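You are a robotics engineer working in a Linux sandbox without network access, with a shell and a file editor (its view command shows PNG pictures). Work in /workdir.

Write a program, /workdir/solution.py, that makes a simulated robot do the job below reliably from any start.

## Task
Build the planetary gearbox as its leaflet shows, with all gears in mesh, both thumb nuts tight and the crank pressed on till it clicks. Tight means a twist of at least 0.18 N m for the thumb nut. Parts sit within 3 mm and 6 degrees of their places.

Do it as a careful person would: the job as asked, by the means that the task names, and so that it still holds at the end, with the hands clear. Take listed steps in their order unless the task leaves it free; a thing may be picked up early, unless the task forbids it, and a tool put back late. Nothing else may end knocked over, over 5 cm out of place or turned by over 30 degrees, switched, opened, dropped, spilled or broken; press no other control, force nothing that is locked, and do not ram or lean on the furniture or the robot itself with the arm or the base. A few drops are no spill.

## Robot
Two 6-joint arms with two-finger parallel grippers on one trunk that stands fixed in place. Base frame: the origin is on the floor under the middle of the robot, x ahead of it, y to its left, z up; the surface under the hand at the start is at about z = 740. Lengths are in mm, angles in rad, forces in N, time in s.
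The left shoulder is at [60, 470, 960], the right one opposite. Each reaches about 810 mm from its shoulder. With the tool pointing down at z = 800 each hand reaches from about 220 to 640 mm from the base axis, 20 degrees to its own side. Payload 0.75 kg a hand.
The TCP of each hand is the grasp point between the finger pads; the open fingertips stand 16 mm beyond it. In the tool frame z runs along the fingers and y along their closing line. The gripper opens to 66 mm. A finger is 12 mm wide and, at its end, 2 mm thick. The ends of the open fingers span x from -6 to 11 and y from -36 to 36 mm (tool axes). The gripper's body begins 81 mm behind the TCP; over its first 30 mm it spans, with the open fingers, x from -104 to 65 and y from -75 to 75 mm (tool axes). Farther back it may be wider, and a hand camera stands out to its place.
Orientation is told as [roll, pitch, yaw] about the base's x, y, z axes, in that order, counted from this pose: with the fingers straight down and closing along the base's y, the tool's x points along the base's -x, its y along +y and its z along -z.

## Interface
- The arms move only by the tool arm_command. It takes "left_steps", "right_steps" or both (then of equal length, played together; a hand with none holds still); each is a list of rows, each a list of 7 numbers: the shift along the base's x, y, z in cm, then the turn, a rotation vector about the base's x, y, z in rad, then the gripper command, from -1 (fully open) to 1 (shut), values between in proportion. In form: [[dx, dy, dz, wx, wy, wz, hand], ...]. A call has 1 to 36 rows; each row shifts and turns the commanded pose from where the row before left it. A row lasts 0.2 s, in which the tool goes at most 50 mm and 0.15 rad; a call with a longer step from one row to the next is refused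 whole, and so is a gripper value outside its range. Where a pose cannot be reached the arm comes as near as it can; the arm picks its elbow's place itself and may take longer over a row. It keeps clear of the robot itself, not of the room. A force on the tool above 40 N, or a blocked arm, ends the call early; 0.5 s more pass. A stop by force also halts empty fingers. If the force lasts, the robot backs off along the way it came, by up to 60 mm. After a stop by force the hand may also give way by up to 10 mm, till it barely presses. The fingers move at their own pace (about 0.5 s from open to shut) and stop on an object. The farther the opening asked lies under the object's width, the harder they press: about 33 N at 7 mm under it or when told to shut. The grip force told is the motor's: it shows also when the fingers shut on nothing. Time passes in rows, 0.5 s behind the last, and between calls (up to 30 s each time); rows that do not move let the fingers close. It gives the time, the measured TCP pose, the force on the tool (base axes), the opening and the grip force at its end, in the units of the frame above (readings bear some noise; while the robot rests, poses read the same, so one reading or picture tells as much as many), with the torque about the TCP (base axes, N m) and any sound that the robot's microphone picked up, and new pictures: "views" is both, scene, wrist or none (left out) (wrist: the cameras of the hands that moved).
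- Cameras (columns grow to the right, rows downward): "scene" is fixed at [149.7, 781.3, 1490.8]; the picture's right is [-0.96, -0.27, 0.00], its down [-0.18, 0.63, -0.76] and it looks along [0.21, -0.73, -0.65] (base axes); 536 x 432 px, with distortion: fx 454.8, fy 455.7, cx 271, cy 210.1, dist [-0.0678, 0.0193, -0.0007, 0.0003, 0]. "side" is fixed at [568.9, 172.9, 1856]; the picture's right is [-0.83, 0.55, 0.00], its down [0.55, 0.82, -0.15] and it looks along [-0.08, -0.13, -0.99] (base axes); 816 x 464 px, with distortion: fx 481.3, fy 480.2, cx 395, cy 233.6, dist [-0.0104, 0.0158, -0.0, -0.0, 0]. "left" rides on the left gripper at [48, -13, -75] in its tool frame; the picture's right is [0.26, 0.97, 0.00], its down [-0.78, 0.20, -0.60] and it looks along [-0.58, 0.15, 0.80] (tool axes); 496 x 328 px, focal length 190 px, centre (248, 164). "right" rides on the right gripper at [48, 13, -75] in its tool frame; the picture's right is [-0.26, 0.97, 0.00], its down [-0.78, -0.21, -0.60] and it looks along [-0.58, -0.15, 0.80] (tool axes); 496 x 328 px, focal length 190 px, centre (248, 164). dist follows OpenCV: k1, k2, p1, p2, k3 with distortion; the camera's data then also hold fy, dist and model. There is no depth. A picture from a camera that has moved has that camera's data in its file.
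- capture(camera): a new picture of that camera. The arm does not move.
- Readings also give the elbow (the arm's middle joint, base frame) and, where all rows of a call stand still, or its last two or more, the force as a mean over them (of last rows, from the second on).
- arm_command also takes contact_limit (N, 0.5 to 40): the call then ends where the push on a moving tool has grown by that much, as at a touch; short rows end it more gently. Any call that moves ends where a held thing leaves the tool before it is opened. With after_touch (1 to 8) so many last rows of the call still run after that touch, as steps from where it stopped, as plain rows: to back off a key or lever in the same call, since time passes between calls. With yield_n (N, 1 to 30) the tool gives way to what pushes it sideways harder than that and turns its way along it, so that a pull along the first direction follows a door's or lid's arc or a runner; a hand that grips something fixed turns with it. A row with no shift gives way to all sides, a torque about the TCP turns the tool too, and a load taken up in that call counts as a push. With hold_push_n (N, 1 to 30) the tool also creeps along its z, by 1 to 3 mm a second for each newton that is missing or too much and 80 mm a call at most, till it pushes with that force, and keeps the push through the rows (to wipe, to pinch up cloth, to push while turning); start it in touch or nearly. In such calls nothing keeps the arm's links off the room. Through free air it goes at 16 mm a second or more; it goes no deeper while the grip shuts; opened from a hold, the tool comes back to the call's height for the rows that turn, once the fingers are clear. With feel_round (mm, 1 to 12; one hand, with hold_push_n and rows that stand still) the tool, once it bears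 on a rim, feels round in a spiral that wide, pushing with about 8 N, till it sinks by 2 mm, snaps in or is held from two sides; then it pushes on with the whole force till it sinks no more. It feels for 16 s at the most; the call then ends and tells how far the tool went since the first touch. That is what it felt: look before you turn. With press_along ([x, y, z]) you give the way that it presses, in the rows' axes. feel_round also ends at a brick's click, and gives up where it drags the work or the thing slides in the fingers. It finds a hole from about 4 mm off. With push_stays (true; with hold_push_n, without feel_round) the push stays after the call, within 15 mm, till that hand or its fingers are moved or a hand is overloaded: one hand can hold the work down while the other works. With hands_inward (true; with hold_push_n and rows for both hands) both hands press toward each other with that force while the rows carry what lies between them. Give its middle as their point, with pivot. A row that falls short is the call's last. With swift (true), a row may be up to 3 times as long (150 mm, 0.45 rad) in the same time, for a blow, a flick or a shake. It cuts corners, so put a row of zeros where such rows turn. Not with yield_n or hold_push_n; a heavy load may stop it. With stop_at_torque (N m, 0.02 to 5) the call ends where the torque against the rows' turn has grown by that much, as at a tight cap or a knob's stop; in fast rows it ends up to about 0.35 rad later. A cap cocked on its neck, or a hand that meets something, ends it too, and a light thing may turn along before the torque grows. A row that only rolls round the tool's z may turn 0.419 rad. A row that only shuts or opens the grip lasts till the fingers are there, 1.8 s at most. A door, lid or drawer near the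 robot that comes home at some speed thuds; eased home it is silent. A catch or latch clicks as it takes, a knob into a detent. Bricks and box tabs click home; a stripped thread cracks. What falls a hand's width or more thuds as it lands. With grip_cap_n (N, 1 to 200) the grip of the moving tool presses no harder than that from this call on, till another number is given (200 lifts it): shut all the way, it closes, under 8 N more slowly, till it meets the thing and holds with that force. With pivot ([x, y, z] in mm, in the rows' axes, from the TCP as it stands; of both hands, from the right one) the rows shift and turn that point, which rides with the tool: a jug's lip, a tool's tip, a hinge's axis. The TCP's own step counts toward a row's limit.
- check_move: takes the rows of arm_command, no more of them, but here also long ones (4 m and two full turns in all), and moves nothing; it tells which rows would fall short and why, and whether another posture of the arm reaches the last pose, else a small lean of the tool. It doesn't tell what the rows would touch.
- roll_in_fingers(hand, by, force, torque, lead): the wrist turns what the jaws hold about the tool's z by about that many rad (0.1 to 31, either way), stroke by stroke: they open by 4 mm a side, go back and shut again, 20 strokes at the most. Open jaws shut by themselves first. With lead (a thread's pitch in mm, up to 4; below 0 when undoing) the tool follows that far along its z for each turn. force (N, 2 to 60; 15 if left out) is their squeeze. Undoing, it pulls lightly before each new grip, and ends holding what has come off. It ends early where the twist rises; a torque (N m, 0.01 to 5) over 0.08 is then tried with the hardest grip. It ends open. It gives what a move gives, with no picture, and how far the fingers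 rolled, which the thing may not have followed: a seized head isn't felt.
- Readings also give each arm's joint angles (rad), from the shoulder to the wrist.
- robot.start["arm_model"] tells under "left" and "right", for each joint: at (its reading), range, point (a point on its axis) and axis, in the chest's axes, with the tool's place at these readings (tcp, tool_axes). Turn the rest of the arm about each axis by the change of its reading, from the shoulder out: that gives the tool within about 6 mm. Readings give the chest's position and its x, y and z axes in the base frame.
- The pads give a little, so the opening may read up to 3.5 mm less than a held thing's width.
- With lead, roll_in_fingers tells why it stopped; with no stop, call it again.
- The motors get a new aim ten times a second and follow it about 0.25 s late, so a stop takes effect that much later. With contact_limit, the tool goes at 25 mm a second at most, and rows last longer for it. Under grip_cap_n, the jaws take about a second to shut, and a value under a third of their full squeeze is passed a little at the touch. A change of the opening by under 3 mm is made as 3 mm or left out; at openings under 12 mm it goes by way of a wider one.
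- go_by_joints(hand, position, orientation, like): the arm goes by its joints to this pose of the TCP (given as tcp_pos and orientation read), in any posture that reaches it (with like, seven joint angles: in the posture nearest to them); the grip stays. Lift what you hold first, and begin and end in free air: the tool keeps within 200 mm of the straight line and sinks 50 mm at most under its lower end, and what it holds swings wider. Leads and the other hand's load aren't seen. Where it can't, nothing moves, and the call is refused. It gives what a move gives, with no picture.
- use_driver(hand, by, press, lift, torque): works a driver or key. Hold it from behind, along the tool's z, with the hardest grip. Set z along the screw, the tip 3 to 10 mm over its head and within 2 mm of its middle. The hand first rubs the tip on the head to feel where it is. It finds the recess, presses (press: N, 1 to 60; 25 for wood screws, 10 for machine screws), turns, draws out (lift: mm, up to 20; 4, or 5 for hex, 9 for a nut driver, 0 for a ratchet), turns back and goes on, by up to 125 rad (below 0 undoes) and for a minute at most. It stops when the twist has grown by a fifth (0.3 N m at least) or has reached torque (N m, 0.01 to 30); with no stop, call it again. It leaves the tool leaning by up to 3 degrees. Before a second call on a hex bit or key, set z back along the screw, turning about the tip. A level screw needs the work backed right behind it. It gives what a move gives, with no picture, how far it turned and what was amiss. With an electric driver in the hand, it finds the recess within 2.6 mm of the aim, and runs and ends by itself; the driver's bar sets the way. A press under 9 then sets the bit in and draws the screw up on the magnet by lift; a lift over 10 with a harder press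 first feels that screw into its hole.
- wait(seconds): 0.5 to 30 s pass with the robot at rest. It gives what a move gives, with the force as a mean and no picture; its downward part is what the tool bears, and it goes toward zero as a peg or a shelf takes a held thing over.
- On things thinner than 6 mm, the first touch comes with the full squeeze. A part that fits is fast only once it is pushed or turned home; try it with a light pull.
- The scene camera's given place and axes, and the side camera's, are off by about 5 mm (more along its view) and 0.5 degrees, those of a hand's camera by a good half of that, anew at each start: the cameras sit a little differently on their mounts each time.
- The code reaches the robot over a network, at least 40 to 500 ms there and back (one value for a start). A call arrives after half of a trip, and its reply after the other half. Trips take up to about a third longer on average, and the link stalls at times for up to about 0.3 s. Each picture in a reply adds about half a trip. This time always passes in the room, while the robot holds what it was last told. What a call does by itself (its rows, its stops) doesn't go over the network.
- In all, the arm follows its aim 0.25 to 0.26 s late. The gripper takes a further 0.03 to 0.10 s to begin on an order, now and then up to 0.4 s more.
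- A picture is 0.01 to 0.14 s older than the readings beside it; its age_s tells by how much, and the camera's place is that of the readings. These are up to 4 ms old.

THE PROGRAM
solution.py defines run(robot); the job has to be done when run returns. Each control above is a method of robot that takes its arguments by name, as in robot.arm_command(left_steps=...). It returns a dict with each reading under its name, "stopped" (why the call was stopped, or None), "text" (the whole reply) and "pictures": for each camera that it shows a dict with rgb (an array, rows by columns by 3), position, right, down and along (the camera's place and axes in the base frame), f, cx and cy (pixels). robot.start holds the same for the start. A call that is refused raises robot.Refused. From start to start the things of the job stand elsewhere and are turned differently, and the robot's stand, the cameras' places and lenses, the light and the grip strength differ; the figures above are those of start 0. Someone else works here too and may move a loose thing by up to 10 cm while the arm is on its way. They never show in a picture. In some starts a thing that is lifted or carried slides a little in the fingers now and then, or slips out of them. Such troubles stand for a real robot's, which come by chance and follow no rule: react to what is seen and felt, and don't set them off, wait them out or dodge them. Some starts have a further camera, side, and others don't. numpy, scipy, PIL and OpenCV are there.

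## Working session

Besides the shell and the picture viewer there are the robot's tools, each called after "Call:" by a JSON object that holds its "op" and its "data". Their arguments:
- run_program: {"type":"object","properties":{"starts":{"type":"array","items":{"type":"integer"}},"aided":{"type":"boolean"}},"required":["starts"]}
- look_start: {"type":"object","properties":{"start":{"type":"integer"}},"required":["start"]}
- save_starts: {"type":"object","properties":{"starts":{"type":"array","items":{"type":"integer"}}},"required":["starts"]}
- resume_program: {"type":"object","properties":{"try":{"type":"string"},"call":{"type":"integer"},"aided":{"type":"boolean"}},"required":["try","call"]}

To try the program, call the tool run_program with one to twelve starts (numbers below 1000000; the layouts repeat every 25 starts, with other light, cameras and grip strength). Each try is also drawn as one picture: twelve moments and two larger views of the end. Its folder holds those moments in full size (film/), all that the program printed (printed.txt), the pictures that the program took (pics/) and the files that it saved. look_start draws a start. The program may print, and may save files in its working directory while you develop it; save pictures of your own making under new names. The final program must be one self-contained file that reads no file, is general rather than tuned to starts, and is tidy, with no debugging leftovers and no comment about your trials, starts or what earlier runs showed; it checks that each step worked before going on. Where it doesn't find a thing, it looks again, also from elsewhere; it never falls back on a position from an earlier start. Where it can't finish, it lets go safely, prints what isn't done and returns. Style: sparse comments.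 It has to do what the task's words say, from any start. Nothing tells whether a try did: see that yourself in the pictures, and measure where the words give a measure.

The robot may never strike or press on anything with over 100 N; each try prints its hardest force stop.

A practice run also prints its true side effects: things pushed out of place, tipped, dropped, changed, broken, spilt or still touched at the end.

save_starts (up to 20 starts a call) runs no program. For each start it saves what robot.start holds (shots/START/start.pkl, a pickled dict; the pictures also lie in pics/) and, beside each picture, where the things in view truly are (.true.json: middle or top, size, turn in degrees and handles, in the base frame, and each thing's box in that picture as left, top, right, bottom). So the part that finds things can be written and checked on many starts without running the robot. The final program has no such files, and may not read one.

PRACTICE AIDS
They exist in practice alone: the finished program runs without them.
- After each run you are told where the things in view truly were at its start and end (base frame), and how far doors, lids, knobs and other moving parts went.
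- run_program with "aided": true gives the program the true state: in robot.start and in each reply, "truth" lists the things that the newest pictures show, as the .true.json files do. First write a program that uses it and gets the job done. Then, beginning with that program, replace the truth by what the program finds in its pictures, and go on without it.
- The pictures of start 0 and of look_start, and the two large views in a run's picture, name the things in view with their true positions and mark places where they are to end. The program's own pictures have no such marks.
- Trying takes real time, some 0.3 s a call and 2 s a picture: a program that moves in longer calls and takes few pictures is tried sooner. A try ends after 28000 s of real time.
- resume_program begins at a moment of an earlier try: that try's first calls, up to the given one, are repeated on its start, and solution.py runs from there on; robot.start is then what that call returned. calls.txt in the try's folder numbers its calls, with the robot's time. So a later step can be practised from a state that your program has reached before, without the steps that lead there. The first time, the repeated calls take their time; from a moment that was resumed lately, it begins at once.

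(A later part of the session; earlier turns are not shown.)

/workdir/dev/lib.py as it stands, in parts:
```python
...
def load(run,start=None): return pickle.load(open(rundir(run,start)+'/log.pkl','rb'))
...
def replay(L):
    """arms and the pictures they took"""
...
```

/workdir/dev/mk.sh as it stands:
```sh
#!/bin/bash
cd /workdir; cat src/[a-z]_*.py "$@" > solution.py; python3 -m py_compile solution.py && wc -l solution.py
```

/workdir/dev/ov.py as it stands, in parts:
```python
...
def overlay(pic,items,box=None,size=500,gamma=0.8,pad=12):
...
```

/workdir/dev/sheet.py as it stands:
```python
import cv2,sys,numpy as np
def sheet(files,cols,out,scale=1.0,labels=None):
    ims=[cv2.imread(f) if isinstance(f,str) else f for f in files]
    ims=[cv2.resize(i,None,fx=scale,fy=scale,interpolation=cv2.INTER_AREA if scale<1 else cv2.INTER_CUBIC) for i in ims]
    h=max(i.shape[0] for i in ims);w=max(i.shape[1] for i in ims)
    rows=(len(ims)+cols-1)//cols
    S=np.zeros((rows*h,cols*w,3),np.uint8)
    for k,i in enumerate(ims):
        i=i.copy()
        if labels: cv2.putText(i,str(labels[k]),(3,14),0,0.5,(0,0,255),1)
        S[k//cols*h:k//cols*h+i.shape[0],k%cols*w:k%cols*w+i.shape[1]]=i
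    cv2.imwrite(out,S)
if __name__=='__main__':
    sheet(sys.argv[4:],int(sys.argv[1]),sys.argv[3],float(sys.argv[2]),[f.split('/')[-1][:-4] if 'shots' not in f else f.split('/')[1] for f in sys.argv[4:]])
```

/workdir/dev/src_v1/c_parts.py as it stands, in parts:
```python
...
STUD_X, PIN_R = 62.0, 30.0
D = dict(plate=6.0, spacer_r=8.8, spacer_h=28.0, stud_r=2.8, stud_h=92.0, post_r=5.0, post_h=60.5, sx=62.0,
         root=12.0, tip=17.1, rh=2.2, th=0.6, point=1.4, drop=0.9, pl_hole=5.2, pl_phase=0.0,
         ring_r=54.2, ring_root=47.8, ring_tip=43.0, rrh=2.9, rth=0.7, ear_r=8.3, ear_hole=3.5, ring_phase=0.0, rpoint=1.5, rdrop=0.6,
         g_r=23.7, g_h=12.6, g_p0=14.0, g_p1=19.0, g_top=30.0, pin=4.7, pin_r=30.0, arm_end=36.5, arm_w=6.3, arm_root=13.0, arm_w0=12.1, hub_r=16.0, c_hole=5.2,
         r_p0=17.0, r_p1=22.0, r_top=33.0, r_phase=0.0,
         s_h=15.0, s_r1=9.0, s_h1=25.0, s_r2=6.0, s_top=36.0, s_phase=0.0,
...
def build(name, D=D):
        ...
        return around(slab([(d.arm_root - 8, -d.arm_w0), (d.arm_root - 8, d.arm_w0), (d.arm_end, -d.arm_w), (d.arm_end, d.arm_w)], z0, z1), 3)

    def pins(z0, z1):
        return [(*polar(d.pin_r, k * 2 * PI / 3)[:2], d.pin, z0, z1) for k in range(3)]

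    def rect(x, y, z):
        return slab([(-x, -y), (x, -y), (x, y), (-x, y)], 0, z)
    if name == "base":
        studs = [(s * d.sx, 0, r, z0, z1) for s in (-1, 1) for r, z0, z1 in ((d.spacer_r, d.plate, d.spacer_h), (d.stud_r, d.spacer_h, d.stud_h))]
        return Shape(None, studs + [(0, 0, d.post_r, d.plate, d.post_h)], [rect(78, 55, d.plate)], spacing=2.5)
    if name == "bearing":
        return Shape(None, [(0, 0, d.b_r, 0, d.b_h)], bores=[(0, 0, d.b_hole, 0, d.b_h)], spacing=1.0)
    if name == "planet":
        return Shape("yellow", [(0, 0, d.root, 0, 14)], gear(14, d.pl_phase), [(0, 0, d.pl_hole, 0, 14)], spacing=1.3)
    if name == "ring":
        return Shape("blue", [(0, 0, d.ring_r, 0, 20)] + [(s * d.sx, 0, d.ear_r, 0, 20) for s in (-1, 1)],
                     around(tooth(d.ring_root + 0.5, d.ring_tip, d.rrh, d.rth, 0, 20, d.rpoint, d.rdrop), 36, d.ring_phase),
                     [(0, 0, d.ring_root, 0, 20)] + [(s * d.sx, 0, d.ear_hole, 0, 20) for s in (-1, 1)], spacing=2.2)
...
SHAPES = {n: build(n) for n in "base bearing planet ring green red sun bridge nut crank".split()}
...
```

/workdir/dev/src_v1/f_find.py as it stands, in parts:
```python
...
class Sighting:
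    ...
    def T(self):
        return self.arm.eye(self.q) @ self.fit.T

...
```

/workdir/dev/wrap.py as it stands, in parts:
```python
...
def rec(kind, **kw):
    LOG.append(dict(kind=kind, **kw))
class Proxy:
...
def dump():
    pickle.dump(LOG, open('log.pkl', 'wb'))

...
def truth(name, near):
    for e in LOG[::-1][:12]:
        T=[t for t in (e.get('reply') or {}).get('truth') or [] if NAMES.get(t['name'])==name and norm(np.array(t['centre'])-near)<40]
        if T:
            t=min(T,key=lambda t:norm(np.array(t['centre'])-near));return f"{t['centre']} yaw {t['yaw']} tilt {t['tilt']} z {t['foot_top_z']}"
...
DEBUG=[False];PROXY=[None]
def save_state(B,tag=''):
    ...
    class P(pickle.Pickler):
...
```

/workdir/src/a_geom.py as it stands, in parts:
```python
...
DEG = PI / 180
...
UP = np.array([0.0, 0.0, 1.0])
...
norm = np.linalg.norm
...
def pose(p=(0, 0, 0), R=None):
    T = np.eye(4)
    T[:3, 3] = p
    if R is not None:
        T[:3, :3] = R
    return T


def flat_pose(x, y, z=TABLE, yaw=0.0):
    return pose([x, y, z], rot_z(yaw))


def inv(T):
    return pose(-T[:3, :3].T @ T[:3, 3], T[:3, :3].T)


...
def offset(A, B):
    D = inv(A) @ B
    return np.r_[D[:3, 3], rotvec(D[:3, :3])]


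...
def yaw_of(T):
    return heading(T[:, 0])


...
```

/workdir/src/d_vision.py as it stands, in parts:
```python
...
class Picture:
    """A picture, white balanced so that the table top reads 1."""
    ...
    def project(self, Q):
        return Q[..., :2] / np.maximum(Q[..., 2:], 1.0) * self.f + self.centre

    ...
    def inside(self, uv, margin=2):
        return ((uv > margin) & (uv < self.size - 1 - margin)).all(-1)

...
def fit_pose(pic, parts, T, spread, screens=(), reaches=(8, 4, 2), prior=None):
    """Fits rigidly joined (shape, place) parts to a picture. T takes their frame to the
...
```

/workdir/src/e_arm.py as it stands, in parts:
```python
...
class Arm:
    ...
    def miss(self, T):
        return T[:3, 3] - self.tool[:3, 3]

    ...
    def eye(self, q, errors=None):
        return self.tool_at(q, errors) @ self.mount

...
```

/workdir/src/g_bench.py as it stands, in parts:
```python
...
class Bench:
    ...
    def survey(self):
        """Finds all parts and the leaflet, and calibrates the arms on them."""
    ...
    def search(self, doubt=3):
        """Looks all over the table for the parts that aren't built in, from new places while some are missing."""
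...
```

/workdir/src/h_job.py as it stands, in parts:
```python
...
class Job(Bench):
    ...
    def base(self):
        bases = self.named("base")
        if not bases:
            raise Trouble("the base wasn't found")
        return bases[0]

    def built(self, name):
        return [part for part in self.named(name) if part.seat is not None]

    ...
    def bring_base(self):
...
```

```bash
cd /workdir; cat > dev/t4.py <<'E'
def report(self, part, seat, short):
    a=next(a for a in self.arms if a.held is part)
    print('  ',part.name,a.name,'n',self.robot.n,'short',round(short,1),'miss',a.miss(self.base.T@seat@inv(a.carried))[:2],'F',a.force,'w',a.width)
Job.report=report
def tr(B,name,near):
    B.robot.capture(camera='scene');return truth(name,near)
def run(robot):
    robot=PROXY[0]=Proxy(robot);rec('start',reply=robot.start)
    try:
        B=Job(robot);B.survey();DEBUG[0]=True;print('surveyed',robot.n,len(B.parts))
        for k in range(3):
            try: B.bring_base();break
            except Trouble as e: print('trouble',e);B.search()
        print('base',robot.n,B.base.T[:3,3],yaw_of(B.base.T)/DEG,truth('base',B.base.middle));save_state(B)
        for name in ORDER[:7]:
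            for k in range(3):
                try: B.fit(name);break
                except Trouble as e:
                    print('trouble',e)
                    if any(a.held for a in B.arms): return
                    B.search()
            p=B.built(name)[-1];print(name,robot.n,p.middle,truth(name,p.middle));save_state(B)
    finally: dump()
E
dev/mk.sh dev/wrap.py dev/t4.py
```

```text
1559 solution.py
```

Call:
{"op": "run_program", "data": {"starts": [13], "aided": true}}

```text
start 13: the program ran to its end; ended at 518 s after 286 calls; force stops 0; side effects: gb ring1 is still touched; picture: runs/015_start13/film.png
truly, at the start (base frame, mm): gearbox base middle [413.0, 14.0, 786.0], turned 82.0 degrees; thrust bearing middle [542.0, -314.0, 744.0], turned 108.0 degrees; pulley carrier middle [587.0, -77.0, 755.0], turned -160.0 degrees; geared carrier middle [647.0, -373.0, 756.0], turned 57.0 degrees; ring gear middle [533.0, 231.0, 750.0], turned -115.0 degrees; ring gear middle [356.0, 192.0, 750.0], turned -10.0 degrees; planet gear middle [572.0, -260.0, 747.0], turned 17.0 degrees; planet gear middle [406.0, -216.0, 747.0], turned -60.0 degrees; planet gear middle [380.0, -352.0, 747.0], turned 99.0 degrees; planet gear middle [338.0, -183.0, 747.0], turned -160.0 degrees; planet gear middle [473.0, -159.0, 747.0], turned -129.0 degrees; planet gear middle [313.0, -265.0, 747.0], turned -156.0 degrees; sun gear middle [586.0, -189.0, 758.0], turned 72.0 degrees; bridge bar middle [307.0, 22.0, 744.0], turned -86.0 degrees; thumb nut middle [612.0, 24.0, 747.0], turned 153.0 degrees; thumb nut middle [347.0, 371.0, 747.0], turned -120.0 degrees
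truly, at the end (base frame, mm): gearbox base middle [353.0, 2.0, 786.0], turned 52.0 degrees; thrust bearing middle [353.0, 3.0, 755.0], turned 156.0 degrees; pulley carrier middle [352.0, -4.0, 774.0], turned -97.0 degrees; geared carrier middle [647.0, -373.0, 756.0], turned 57.0 degrees; ring gear middle [353.0, 2.0, 838.0], turned -127.0 degrees; ring gear middle [356.0, 192.0, 750.0], turned -10.0 degrees; planet gear middle [572.0, -260.0, 747.0], turned 17.0 degrees; planet gear middle [406.0, -216.0, 747.0], turned -60.0 degrees; planet gear middle [380.0, -352.0, 747.0], turned 99.0 degrees; planet gear middle [338.0, -183.0, 747.0], turned -160.0 degrees; planet gear middle [473.0, -159.0, 747.0], turned -129.0 degrees; planet gear middle [313.0, -265.0, 747.0], turned -156.0 degrees; sun gear middle [586.0, -189.0, 758.0], turned 72.0 degrees; bridge bar middle [471.0, -288.0, 744.0], turned -106.0 degrees; thumb nut middle [612.0, 24.0, 747.0], turned 153.0 degrees; thumb nut middle [347.0, 371.0, 747.0], turned -120.0 degrees
surveyed 49 17
base 95 [351.22   1.01 742.27] 51.78757563104201 [353.0, 2.0, 786.0] yaw 52.0 tilt 0 z [740.0, 832.0]
   bearing right n 138 short 0.2 miss [-1.02  0.32] F [ 2.3  0.6 11. ] w 22.1
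bearing 141 [350.93   1.   753.14] [353.0, 2.0, 755.0] yaw 156.0 tilt 0 z [750.0, 759.0]
trouble the green isn't where it was
   green right n 246 short 0.7 miss [-0.46  0.05] F [-1.9 -3.6  8.2] w 52.1
green 249 [345.8    4.98 771.77] [352.0, -4.0, 774.0] yaw -97.0 tilt 0 z [759.0, 789.0]
   ring left n 286 short 59.5 miss [ 1.15 -0.43] F [-1.4  2.4  7.3] w 10.8
trouble the ring doesn't go in
```

```bash
cd /workdir; cat > dev/fits.py <<'E'
exec(open('/workdir/dev/lib.py').read())
def shots(L):
    return {e['n']:e for e in L if e['kind']=='call' and e['name']=='capture'}
def show(L,ns,scale=1.6,cols=2,marks=True,crop=None):
    S=shots(L);ims=[];lab=[]
    for n in ns:
        e=S[n];h=e['args']['camera'];pic=Picture(e['reply']['pictures'][h])
        items=[(SHAPES[nm],f['T']@p) for f in L if f['kind']=='fit' and f['n']==n and f['who'] in('locate','check_hold','sight','seated') for nm,p in f['parts']] if marks else []
        im=overlay(pic,items,box=scale)
        if crop: im=im[int(crop[1]*scale):int(crop[3]*scale),int(crop[0]*scale):int(crop[2]*scale)]
        ims.append(im);lab.append(n)
    sheet(ims,cols,'/workdir/dev/v/a.png',labels=lab)
def table(L,a=0,b=9999):
    for f in L:
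        if f['kind']=='fit' and a<=f['n']<=b and f['who'] in('locate','check_hold'):
            W=f['eye']@f['T'] if f['who']=='locate' else f['mount']@f['T'];d=offset(f['T0'],f['T'])
            print(f['n'],f['who'][:5],f['parts'][0][0],'sc %.2f sh %.2f n%d'%(f['score'],f['share'],f['count']),W[:3,3],'yaw %.1f'%(yaw_of(W)/DEG),'d',d[:3],d[3:]/DEG)
if __name__=='__main__':
    r=sys.argv[1].split(':');L=load(*r)
    if sys.argv[2]=='t': table(L,*map(int,sys.argv[3:]))
    else: show(L,list(map(int,sys.argv[3:])),marks=sys.argv[2]=='m')
E
python3 dev/fits.py 15 t 96
```

```text
110 check bearing sc 0.68 sh 0.74 n118 [ 2.9 -0.5 18. ] yaw -150.0 d [-0.34 -0.78  0.72] [ 0.22 -0.61 -0.  ]
110 locat base sc 0.70 sh 0.63 n240 [351.27   0.97 742.81] yaw 51.6 d [ 0.   -0.08  0.53] [-0.13 -0.01 -0.2 ]
112 check bearing sc 0.72 sh 0.74 n119 [ 2.94 -0.51 17.88] yaw -150.0 d [-0.02 -0.03  0.12] [ 0.15 -0.52  0.  ]
112 locat base sc 0.73 sh 0.60 n235 [350.91   1.03 743.04] yaw 51.6 d [-0.17  0.31  0.23] [-0.13 -0.28 -0.03]
119 check bearing sc 0.72 sh 0.75 n121 [ 2.97 -0.63 18.1 ] yaw -150.0 d [ 0.03 -0.12 -0.23] [ 0.13  0.08 -0.  ]
119 locat base sc 0.74 sh 0.57 n223 [351.32   0.97 743.38] yaw 51.6 d [ 0.21 -0.37  0.33] [-0.38 -0.12  0.05]
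126 check bearing sc 0.71 sh 0.75 n121 [ 2.83 -0.61 18.07] yaw -150.0 d [0.11 0.08 0.03] [ 0.18 -0.24 -0.  ]
126 locat base sc 0.70 sh 0.57 n227 [351.6    1.33 743.33] yaw 51.6 d [ 0.46 -0.   -0.05] [-0.12 -0.02  0.01]
141 locat base sc 0.74 sh 0.71 n261 [350.98   1.   742.64] yaw 51.7 d [-0.64  0.27 -0.69] [-0.17 -0.18  0.07]
194 check green sc 0.55 sh 0.79 n277 [ 9.98 10.97 30.2 ] yaw 147.8 d [ 1.29  0.13 -0.01] [-0.77 -0.71  0.26]
216 check green sc 0.59 sh 0.87 n306 [  2.51 -11.38  30.22] yaw 89.9 d [-1.18  0.26  0.38] [-1.29  0.45  0.04]
216 locat base sc 0.76 sh 0.39 n154 [351.34   1.12 741.79] yaw 51.6 d [ 0.32 -0.23 -0.85] [-0.52 -0.08 -0.13]
218 check green sc 0.60 sh 0.87 n305 [  2.48 -11.45  30.08] yaw 89.9 d [-0.08 -0.03  0.14] [-0.43  0.13  0.04]
218 locat base sc 0.73 sh 0.45 n182 [351.3    0.5  742.28] yaw 51.8 d [-0.5  -0.36  0.48] [-0.05 -0.3   0.25]
225 check green sc 0.60 sh 0.87 n304 [  2.39 -11.47  30.15] yaw 89.8 d [-0.03 -0.09 -0.09] [-0.2   0.06  0.01]
225 locat base sc 0.76 sh 0.46 n188 [351.01   0.69 742.36] yaw 51.8 d [-0.04  0.33  0.08] [-0.03 -0.25  0.01]
232 check green sc 0.60 sh 0.87 n304 [  2.4  -11.46  30.13] yaw 89.9 d [-0.    0.01  0.02] [ 0.    0.06 -0.01]
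232 locat base sc 0.73 sh 0.47 n193 [351.24   0.95 742.32] yaw 51.8 d [ 0.35 -0.03 -0.05] [-0.18 -0.22 -0.02]
249 locat base sc 0.77 sh 0.85 n313 [351.19   0.99 741.84] yaw 51.8 d [ 0.01  0.04 -0.49] [-0.6  -0.23 -0.02]
249 locat green sc 0.59 sh 0.89 n281 [350.97   0.95 757.21] yaw 142.5 d [-0.02  0.11  0.37] [-0.09  0.01  0.78]
263 check ring sc 0.66 sh 0.58 n437 [ 4.62 48.03 26.56] yaw 43.7 d [ 0.51  1.31 -0.2 ] [0.54 0.09 1.25]
263 locat base sc 0.79 sh 0.46 n215 [351.64   0.65 741.11] yaw 51.9 d [ 0.04 -0.54 -0.75] [0.24 0.54 0.08]
263 locat green sc 0.52 sh 0.51 n187 [350.98   0.92 755.89] yaw 142.7 d [ 0.77  0.31 -0.24] [-0.04  0.09  0.09]
268 check ring sc 0.66 sh 0.58 n436 [ 4.8  47.99 26.59] yaw 43.5 d [ 0.11  0.17 -0.04] [0.16 0.04 0.2 ]
268 locat base sc 0.81 sh 0.40 n184 [351.41   0.56 741.2 ] yaw 52.0 d [-0.2   0.14  0.07] [-0.1   0.31  0.14]
268 locat green sc 0.46 sh 0.55 n197 [350.89   0.95 756.13] yaw 142.4 d [ 0.65  0.07 -0.09] [-0.02  0.08 -0.45]
275 check ring sc 0.67 sh 0.58 n439 [ 5.02 47.91 26.57] yaw 43.2 d [0.12 0.22 0.  ] [0.07 0.07 0.27]
275 locat base sc 0.75 sh 0.40 n184 [351.43   0.68 741.34] yaw 52.0 d [0.12 0.07 0.12] [-0.16  0.37  0.03]
275 locat green sc 0.57 sh 0.52 n192 [350.67   1.04 756.24] yaw 142.4 d [ 0.8   0.26 -0.11] [-0.04  0.1  -0.02]
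282 check ring sc 0.66 sh 0.58 n438 [ 5.21 47.89 26.62] yaw 43.0 d [ 0.13  0.16 -0.06] [ 0.02 -0.03  0.24]
282 locat base sc 0.77 sh 0.40 n186 [351.76   0.63 741.31] yaw 52.0 d [ 0.18 -0.27 -0.05] [-0.2   0.36  0.02]
282 locat green sc 0.56 sh 0.52 n193 [351.04   1.03 756.23] yaw 142.4 d [ 0.78  0.2  -0.09] [-0.03  0.1  -0.08]
```

```bash
cd /workdir; python3 dev/fits.py 15 m 126 141 249 282
```

```text
(no output)
```

View /workdir/dev/v/a.png

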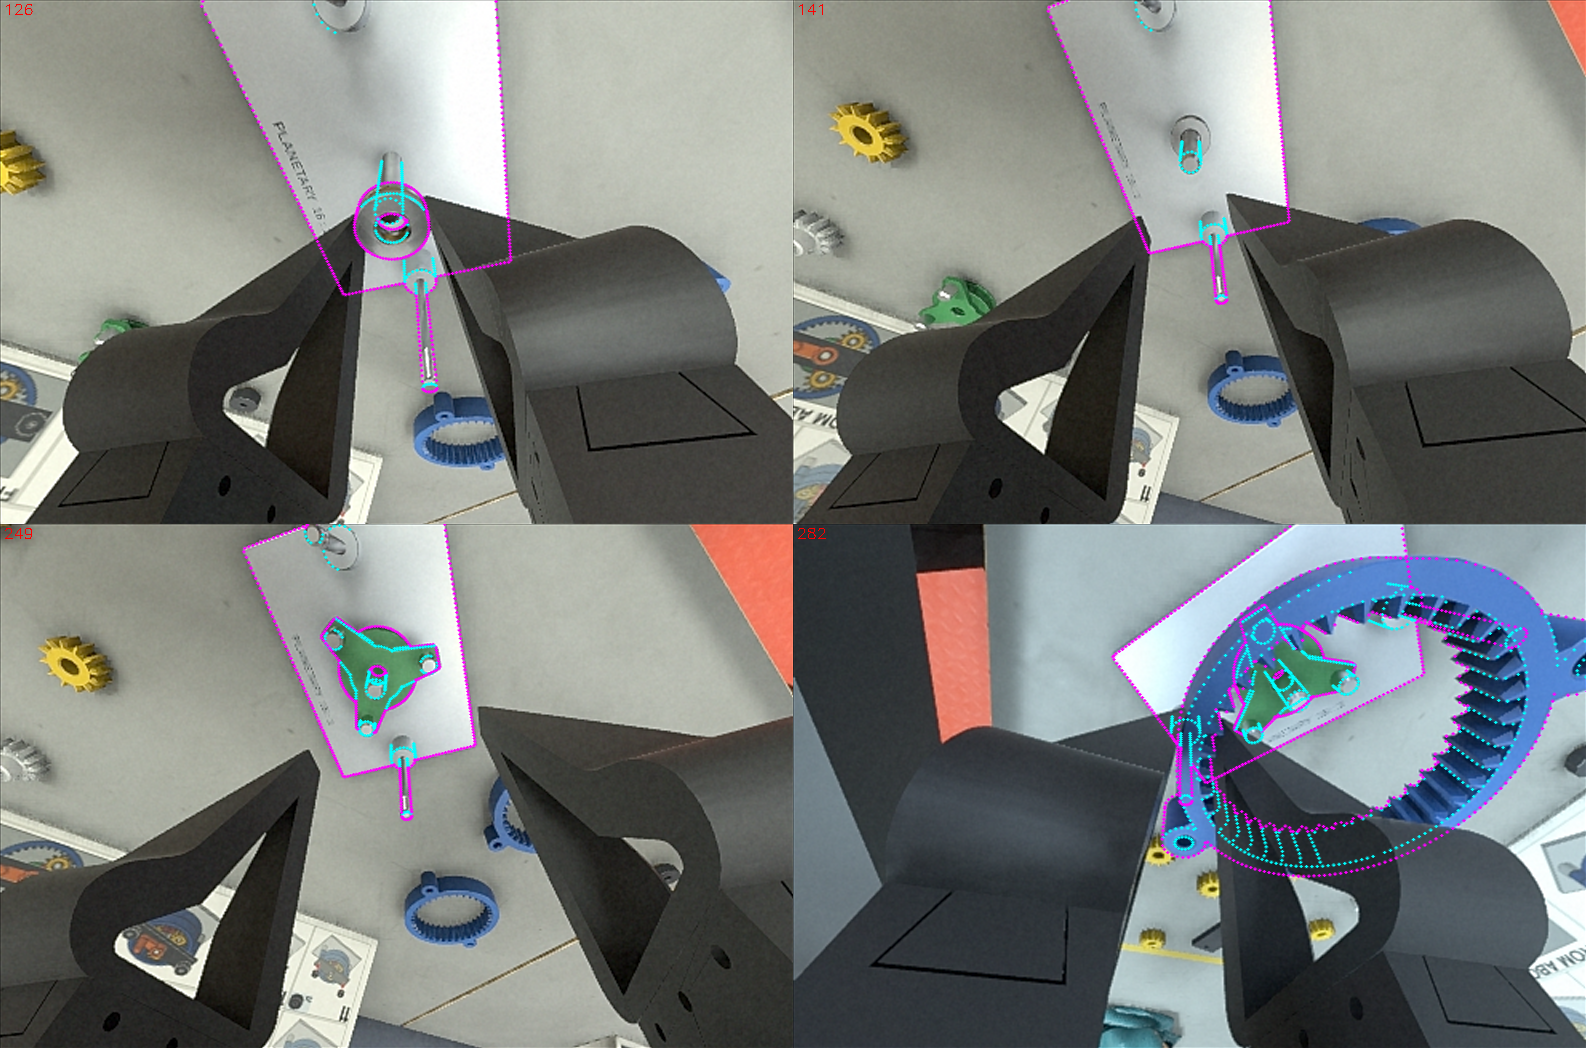

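```bash
cd /workdir; cat dev/dims.py; cat > /tmp/z.py <<'E'
exec(open('/workdir/dev/fits.py').read().split("if __name__")[0])
L=load(15);S=shots(L);ims=[];lab=[]
Bt=flat_pose(351.2,1,740,51.8*DEG)
arms,pics=replay(L)
print([ (f['n'],f['parts'][0][0]) for f in L if f['kind']=='fit' and f['parts'][0][0]=='base'])
for n,c,r in ((282,(245,110),50),(282,(380,60),60),(126,(260,190),65),(141,(245,110),45),(263,(250,110),70),(249,(235,70),70)):
    e=S[n];pic=Picture(e['reply']['pictures'][e['args']['camera']])
    s=250/r;M=np.array([[s,0,250-s*c[0]],[0,s,250-s*c[1]]])
    ims.append(np.clip(cv2.warpAffine(pic.raw[:,:,::-1],M,(500,500),flags=cv2.INTER_CUBIC),0,255).astype(np.uint8))
sheet(ims,3,'dev/v/a.png')
E
python3 /tmp/z.py
```

```text
exec(open('dev/ov.py').read())
L=load(5);C=pickle.load(open('dev/cal5.pkl','rb'))
tr={}
for r in L[:128]+L[139:]:
    for t in r.get('truth',[]): tr.setdefault((t['name'],round(t['centre'][0]/12),round(t['centre'][1]/12)),t)
def observations(name,maxd=200,minsc=0.3):
    O=[]
    for i,(cam,sc) in C.items():
        if sc<minsc and not (name=='crank' and i>135): continue
        r=L[i];pic=None
        for t in tr.values():
            n,T=true_pose(t)
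            if n!=name: continue
            if n=='crank':
                R=rot_z(t['yaw']*DEG)@rot([PI/2,0,0]);T=pose(np.array(t['centre'])-R@[15,0,16],R)
            T=inv(cam)@T
            if norm(T[:3,3])>maxd or T[2,3]<20: continue
            if pic is None: pic=Picture(r['pictures'][r['hand']]);dark_free(pic)
            uv=pic.project(T[:3,3])
            if not pic.inside(uv,5) or pic.free[int(uv[1]),int(uv[0])]<.5: continue
            f=fit_pose(pic,[(SHAPES[n],np.eye(4))],T,[3,3,1.5,.01,.01,.05] if n!='crank' else [5,5,5,.05,.05,.05],reaches=(8,4,2,2))
            O.append([i,pic,f.T,f.score,norm(T[:3,3]),T])
    return O
def optimise(name,keys,O,rounds=2,steps=(1.0,0.4)):
    def ev(DD,refit=False):
        S=build(name,DD);tot=0
        for o in O:
            f=fit_pose(o[1],[(S,np.eye(4))],o[2],[3,3,1.5,.01,.01,.05] if name!='crank' else [5,5,5,.05,.05,.05],reaches=(2,),prior=o[5])
            if refit:o[2]=f.T
            tot+=f.score
        return tot/len(O)
    for st in steps:
      for _ in range(rounds):
        cur=ev(D,True)
        for k in keys:
            s=st*(0.06 if 'phase' in k else 1)
            for sg in(1,-1):
                moved=False
                while True:
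                    v=ev({**D,k:D[k]+sg*s})
                    if v>cur+0.0005: cur=v;D[k]+=sg*s;moved=True
                    else: break
                if moved: break
        print(name,round(cur,3),{k:round(D[k],2) for k in keys},flush=True)
    SHAPES[name]=build(name,D)
if __name__=='__main__':
    ims=[];lab=[]
    for name,ids in dict(base=[18,20],ring=[26,34],planet=[66,10],bearing=[92,100],green=[130,132,136,14],red=[102,108,110,6],sun=[122,124],nut=[38],bridge=[56],crank=[140,144]).items():
        O=observations(name,260)
        for i in ids:
            o=sorted([o for o in O if o[0]==i],key=lambda o:o[4])
            if o: o=o[0];ims.append(overlay(o[1],[(SHAPES[name],o[2])],size=390,pad=5)[::-1,::-1]);lab.append(f'{name} {i} {o[3]:.2f}')
    sheet(ims,5,'dev/v/a.png',1,lab)
[(75, 'base'), (79, 'base'), (81, 'base'), (95, 'base'), (110, 'base'), (112, 'base'), (119, 'base'), (126, 'base'), (141, 'base'), (216, 'base'), (218, 'base'), (225, 'base'), (232, 'base'), (249, 'base'), (263, 'base'), (268, 'base'), (275, 'base'), (282, 'base')]
```

View /workdir/dev/v/a.png

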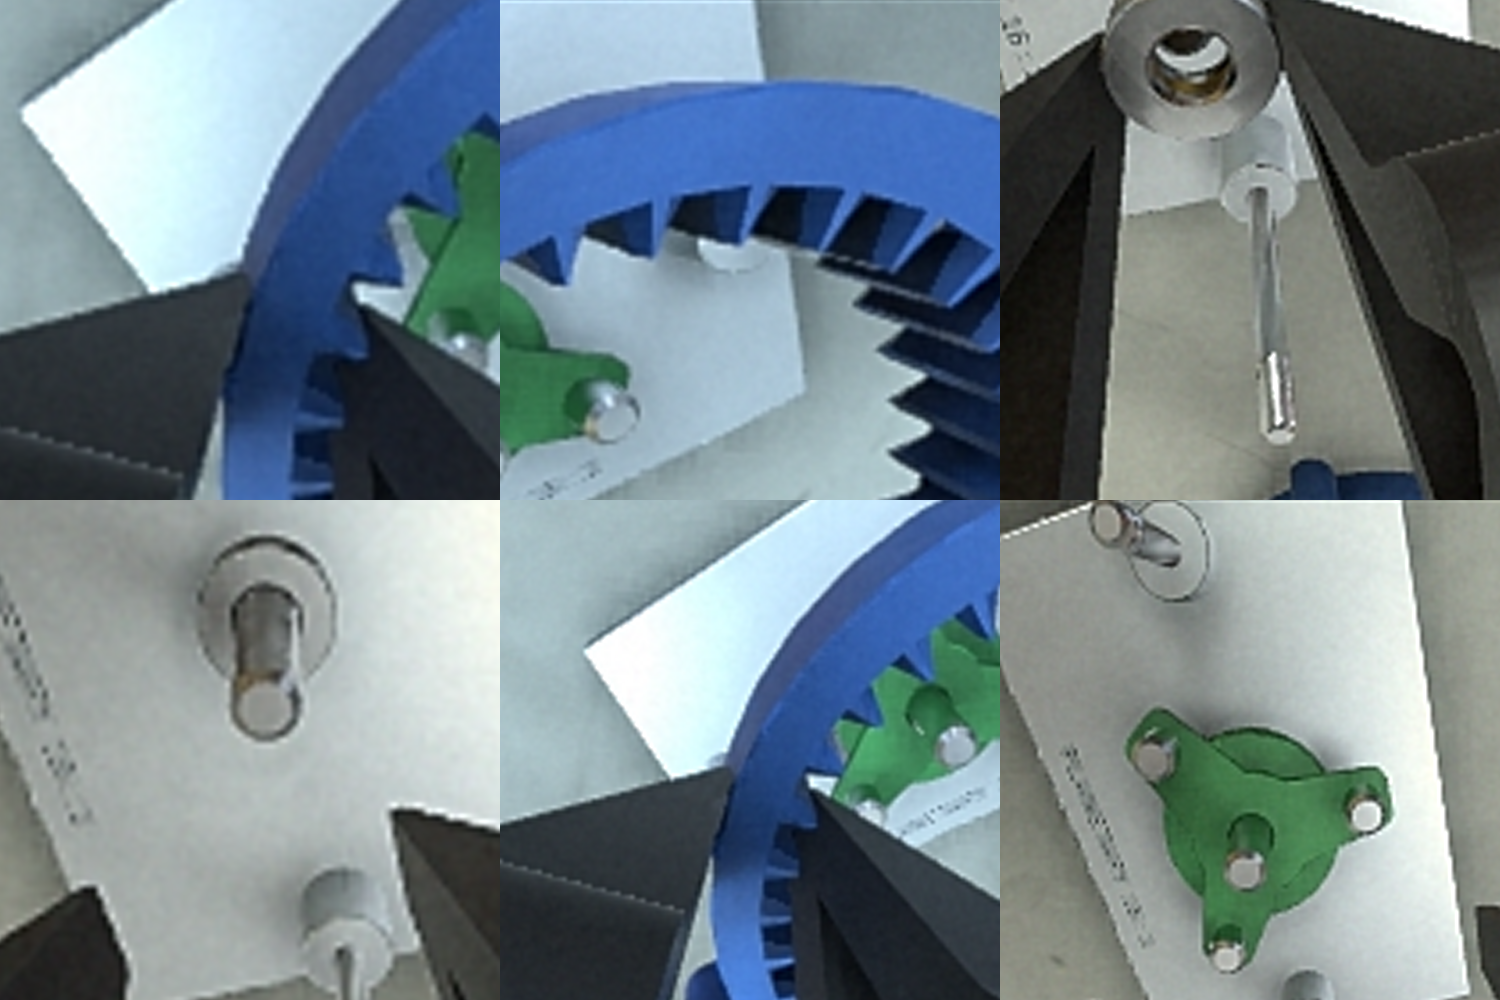

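```bash
cd /workdir; cat > dev/dims3.py <<'E'
exec(open('/workdir/dev/lib.py').read())
def observations(runs,name,who=None,minshare=0.3):
    O=[]
    for r in runs:
        L=load(*r);arms,pics=replay(L);P={p.n:p for p in pics if p.arm}
        best={}
        for f in L:
            if f['kind']=='fit' and f['parts'][0][0]==name and len(f['parts'])==1 and f['n'] in P and f['share']>minshare and f['score']>0.4 and (who is None or f['who'] in who) and norm(f['T'][:3,3])<260:
                k=(f['n'],*(f['T'][:3,3]/10).round())
                if k not in best or f['score']>best[k]['score']: best[k]=f
        O+=[dict(f,pic=P[f['n']]) for f in best.values()]
    return O
def optimise(name,keys,O,steps=(1.0,0.4,0.2),spread=[3,3,5,.02,.02,.05]):
    def ev(DD,refit=False):
        S=build(name,DD);tot=0
        for o in O:
            f=fit_pose(o['pic'],[(S,o['parts'][0][1])],o['T'],spread,[(SHAPES[n],T) for n,T in o['screens']],reaches=(4,2) if refit else (2,))
            if refit:o['T']=f.T
            tot+=f.score
        return tot/len(O)
    for st in steps:
        ev(D,True);cur=ev(D)
        for k in keys:
            s=st*(0.06 if 'phase' in k else 1)
            for sg in(1,-1):
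                moved=False
                while True:
                    v=ev({**D,k:D[k]+sg*s})
                    if v>cur+0.0004: cur=v;D[k]+=sg*s;moved=True
                    else: break
                if moved: break
        print(name,len(O),round(cur,3),{k:round(D[k],2) for k in keys},flush=True)
    SHAPES[name]=build(name,D)
E
python3 - <<'E'
s=open('/workdir/src/c_parts.py').read()
s=s.replace("D = dict(plate=6.0, spacer_r=8.8, spacer_h=28.0, stud_r=2.8, stud_h=92.0, post_r=5.0, post_h=60.5,","D = dict(plate=10.0, foot=4.0, spacer_r=8.8, spacer_h=32.0, stud_r=2.6, stud_h=92.0, post_r=5.0, post_h=63.5, th_r=3.0, th_z=81.0,")
s=s.replace("((d.spacer_r, d.plate, d.spacer_h), (d.stud_r, d.spacer_h, d.stud_h))","((d.spacer_r, d.plate, d.spacer_h), (d.stud_r, d.spacer_h, d.th_z), (d.th_r, d.th_z, d.stud_h))")
s=s.replace("[rect(78, 55, d.plate)]","[rect(78, 55, d.plate - d.foot) + d.foot * UP]")
open('/workdir/src/c_parts.py','w').write(s)
E
cat > /tmp/z.py <<'E'
exec(open('/workdir/dev/dims3.py').read())
O=observations([(15,)],'base')
for o in O: o['T']=o['T']@pose([0,0,-3])
optimise('base',['spacer_h','stud_h','post_h','foot','spacer_r','stud_r','th_r','th_z','post_r','sx'],O,steps=(1,1,0.4,0.2))
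for o in O: print(o['n'],(o['eye']@o['T'])[:3,3],end=' ')
E
timeout 550 python3 /tmp/z.py
```

```text
Traceback (most recent call last):
  File "/tmp/z.py", line 4, in <module>
    optimise('base',['spacer_h','stud_h','post_h','foot','spacer_r','stud_r','th_r','th_z','post_r','sx'],O,steps=(1,1,0.4,0.2))
    ~~~~~~~~^^^^^^^^^^^^^^^^^^^^^^^^^^^^^^^^^^^^^^^^^^^^^^^^^^^^^^^^^^^^^^^^^^^^^^^^^^^^^^^^^^^^^^^^^^^^^^^^^^^^^^^^^^^^^^^^^^^^
  File "<string>", line 28, in optimise
  File "<string>", line 15, in ev
  File "<string>", line 271, in build
  File "<string>", line 130, in __init__
  File "<string>", line 161, in _add_block
  File "scipy/spatial/_qhull.pyx", line 2492, in scipy.spatial._qhull.ConvexHull.__init__
  File "scipy/spatial/_qhull.pyx", line 356, in scipy.spatial._qhull._Qhull.__init__
scipy.spatial._qhull.QhullError: QH6154 Qhull precision error: Initial simplex is flat (facet 1 is coplanar with the interior point)

While executing:  | qhull i Qt
Options selected for Qhull 2020.2.r 2020/08/31:
  run-id 489994039  incidence  Qtriangulate  _pre-merge  _zero-centrum
  _max-width 1.6e+02  Error-roundoff 1.1e-13  _one-merge 7.6e-13
  _near-inside 3.8e-12  Visible-distance 2.2e-13  U-max-coplanar 2.2e-13
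  Width-outside 4.3e-13  _wide-facet 1.3e-12  _maxoutside 8.7e-13

The input to qhull appears to be less than 3 dimensional, or a
computation has overflowed.

Qhull could not construct a clearly convex simplex from points:
- p3(v4):   -78    55    10
- p2(v3):    78    55    10
- p1(v2):    78   -55    10
- p0(v1):   -78   -55    10

The center point is coplanar with a facet, or a vertex is coplanar
with a neighboring facet.  The maximum round off error for
computing distances is 1.1e-13.  The center point, facets and distances
to the center point are as follows:

center point        0        0       10

facet p2 p1 p0 distance=    0
facet p3 p1 p0 distance=    0
facet p3 p2 p0 distance=    0
facet p3 p2 p1 distance=    0

These points either have a maximum or minimum x-coordinate, or
they maximize the determinant for k coordinates.  Trial points
are first selected from points that maximize a coordinate.

The min and max coordinates for each dimension are:
  0:       -78        78  difference=  156
  1:       -55        55  difference=  110
  2:        10        10  difference=    0

If the input should be full dimensional, you have several options that
may determine an initial simplex:
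  - use 'QJ'  to joggle the input and make it full dimensional
  - use 'QbB' to scale the points to the unit cube
  - use 'QR0' to randomly rotate the input for different maximum points
  - use 'Qs'  to search all points for the initial simplex
  - use 'En'  to specify a maximum roundoff error less than 1.1e-13.
  - trace execution with 'T3' to see the determinant for each point.

If the input is lower dimensional:
  - use 'QJ' to joggle the input and make it full dimensional
  - use 'Qbk:0Bk:0' to delete coordinate k from the input.  You should
    pick the coordinate with the least range.  The hull will have the
    correct topology.
  - determine the flat containing the points, rotate the points
    into a coordinate plane, and delete the other coordinates.
  - add one or more points to make the input full dimensional.
```

```bash
cd /workdir; sed -i "s/'foot',//" /tmp/z.py; cat >> /tmp/z.py <<'E'
L=load(15);arms,pics=replay(L)
ims=[]
Bt=flat_pose(413,14,740,82*DEG)
for p in pics[:20]:
    T=inv(p.eye)@Bt
    if p.inside(p.project(T[:3,3]),50) and T[2,3]>0:
        f=fit_pose(p,[(SHAPES['base'],np.eye(4))],T,[20,20,20,.1,.1,.1],reaches=(14,7,4,2))
        if f.score>.4: ims.append((norm(inv(f.T)[:2,3]),overlay(p,[(SHAPES['base'],f.T)],size=500)))
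ims.sort(key=lambda a:-a[0])
O.sort(key=lambda o:-norm(inv(o['T'])[:2,3]))
sheet([i for d,i in ims[:3]]+[overlay(o['pic'],[(SHAPES['base'],o['T'])],size=500) for o in O[:3]],3,'dev/v/a.png')
E
timeout 550 python3 /tmp/z.py
```

```text
base 18 0.76 {'spacer_h': 32.0, 'stud_h': 93.0, 'post_h': 64.5, 'spacer_r': 8.8, 'stud_r': 2.6, 'th_r': 3.0, 'th_z': 81.0, 'post_r': 5.0, 'sx': 63.0}
base 18 0.771 {'spacer_h': 31.0, 'stud_h': 92.0, 'post_h': 64.5, 'spacer_r': 8.8, 'stud_r': 2.6, 'th_r': 3.0, 'th_z': 82.0, 'post_r': 5.0, 'sx': 63.0}
base 18 0.783 {'spacer_h': 31.0, 'stud_h': 92.4, 'post_h': 64.5, 'spacer_r': 8.8, 'stud_r': 2.6, 'th_r': 2.6, 'th_z': 82.0, 'post_r': 5.0, 'sx': 63.0}
base 18 0.785 {'spacer_h': 31.0, 'stud_h': 92.6, 'post_h': 64.5, 'spacer_r': 8.8, 'stud_r': 2.6, 'th_r': 2.6, 'th_z': 82.0, 'post_r': 4.8, 'sx': 63.0}
75 [412.67  13.11 738.21] 79 [412.85  13.1  738.8 ] 81 [412.75  12.82 739.12] 95 [351.18   0.82 738.01] 110 [351.33   1.03 739.02] 112 [351.12   1.23 739.07] 119 [351.42   0.98 739.19] 126 [351.51   1.16 739.31] 141 [351.11   1.12 738.81] 216 [351.53   1.27 738.24] 218 [351.77   0.85 738.41] 225 [351.37   0.99 738.49] 232 [351.53   1.25 738.42] 249 [351.27   0.98 738.03] 263 [351.6    0.45 736.76] 268 [351.43   0.41 736.98] 275 [351.39   0.5  737.35] 282 [351.77   0.43 737.16] 
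```

View /workdir/dev/v/a.png

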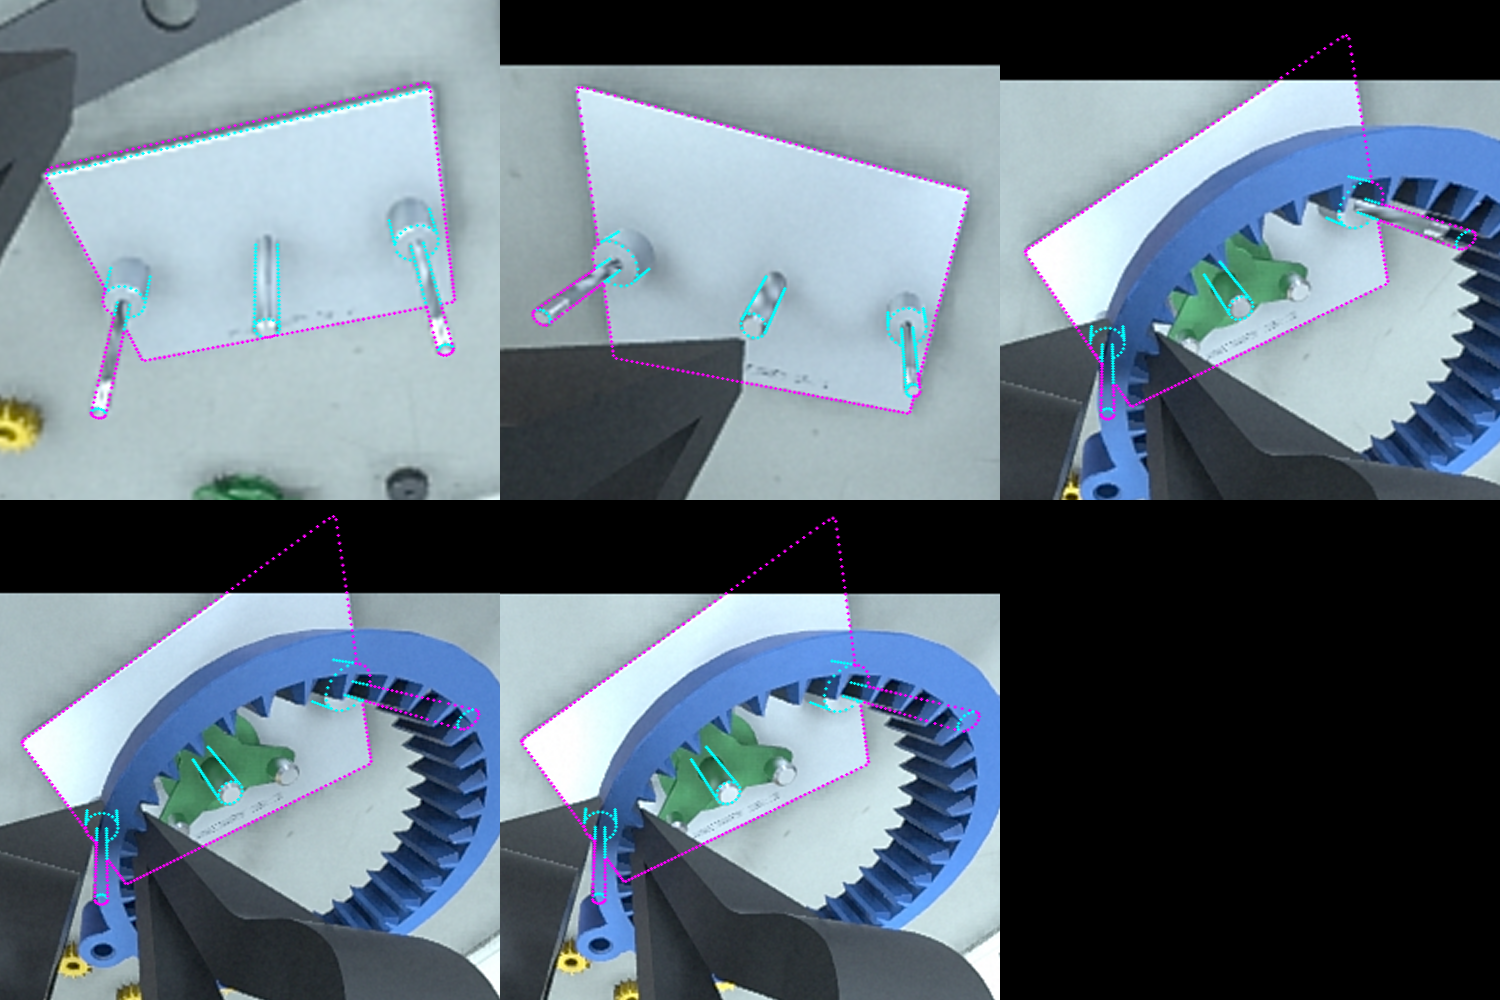

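```bash
cd /workdir; sed -i 's/spacer_h=32.0, stud_r=2.6, stud_h=92.0, post_r=5.0, post_h=63.5, th_r=3.0, th_z=81.0,/spacer_h=31.0, stud_r=2.6, stud_h=92.0, post_r=4.9, post_h=64.5, th_r=2.8, th_z=82.0,/' src/c_parts.py; cat > /tmp/z.py <<'E'
exec(open('/workdir/dev/dims3.py').read())
O=observations([(15,),(14,)],'ring',minshare=0.2)
optimise('ring',['sx','ear_r','ear_hole','ring_r','ring_root','ring_tip','ring_phase','rrh','rth','rpoint','rdrop'],O,steps=(0.6,0.3,0.2),spread=[3,3,3,.02,.02,.05])
ims=[overlay(o['pic'],[(SHAPES['ring'],o['T'])],size=780) for o in (O[0],O[5])]
O=observations([(15,),(14,)],'bridge',minshare=0.2)
optimise('bridge',['sx','br_hole','br_ear'],O,steps=(0.6,0.3,0.2),spread=[3,3,3,.02,.02,.05])
sheet(ims,2,'dev/v/a.png')
E
timeout 550 python3 /tmp/z.py
```

```text
ring 11 0.735 {'sx': 61.4, 'ear_r': 8.3, 'ear_hole': 4.1, 'ring_r': 54.8, 'ring_root': 47.8, 'ring_tip': 43.0, 'ring_phase': 0.0, 'rrh': 2.9, 'rth': 0.7, 'rpoint': 1.5, 'rdrop': 0.6}
ring 11 0.754 {'sx': 62.0, 'ear_r': 8.3, 'ear_hole': 4.1, 'ring_r': 54.8, 'ring_root': 47.8, 'ring_tip': 43.0, 'ring_phase': 0.0, 'rrh': 3.2, 'rth': 0.7, 'rpoint': 1.8, 'rdrop': 0.6}
ring 11 0.753 {'sx': 62.0, 'ear_r': 8.3, 'ear_hole': 4.1, 'ring_r': 54.8, 'ring_root': 47.8, 'ring_tip': 43.0, 'ring_phase': 0.0, 'rrh': 3.2, 'rth': 0.7, 'rpoint': 1.8, 'rdrop': 0.6}
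bridge 9 0.676 {'sx': 62.0, 'br_hole': 9.5, 'br_ear': 3.2}
bridge 9 0.677 {'sx': 62.0, 'br_hole': 9.5, 'br_ear': 3.2}
bridge 9 0.677 {'sx': 62.0, 'br_hole': 9.5, 'br_ear': 3.2}
```

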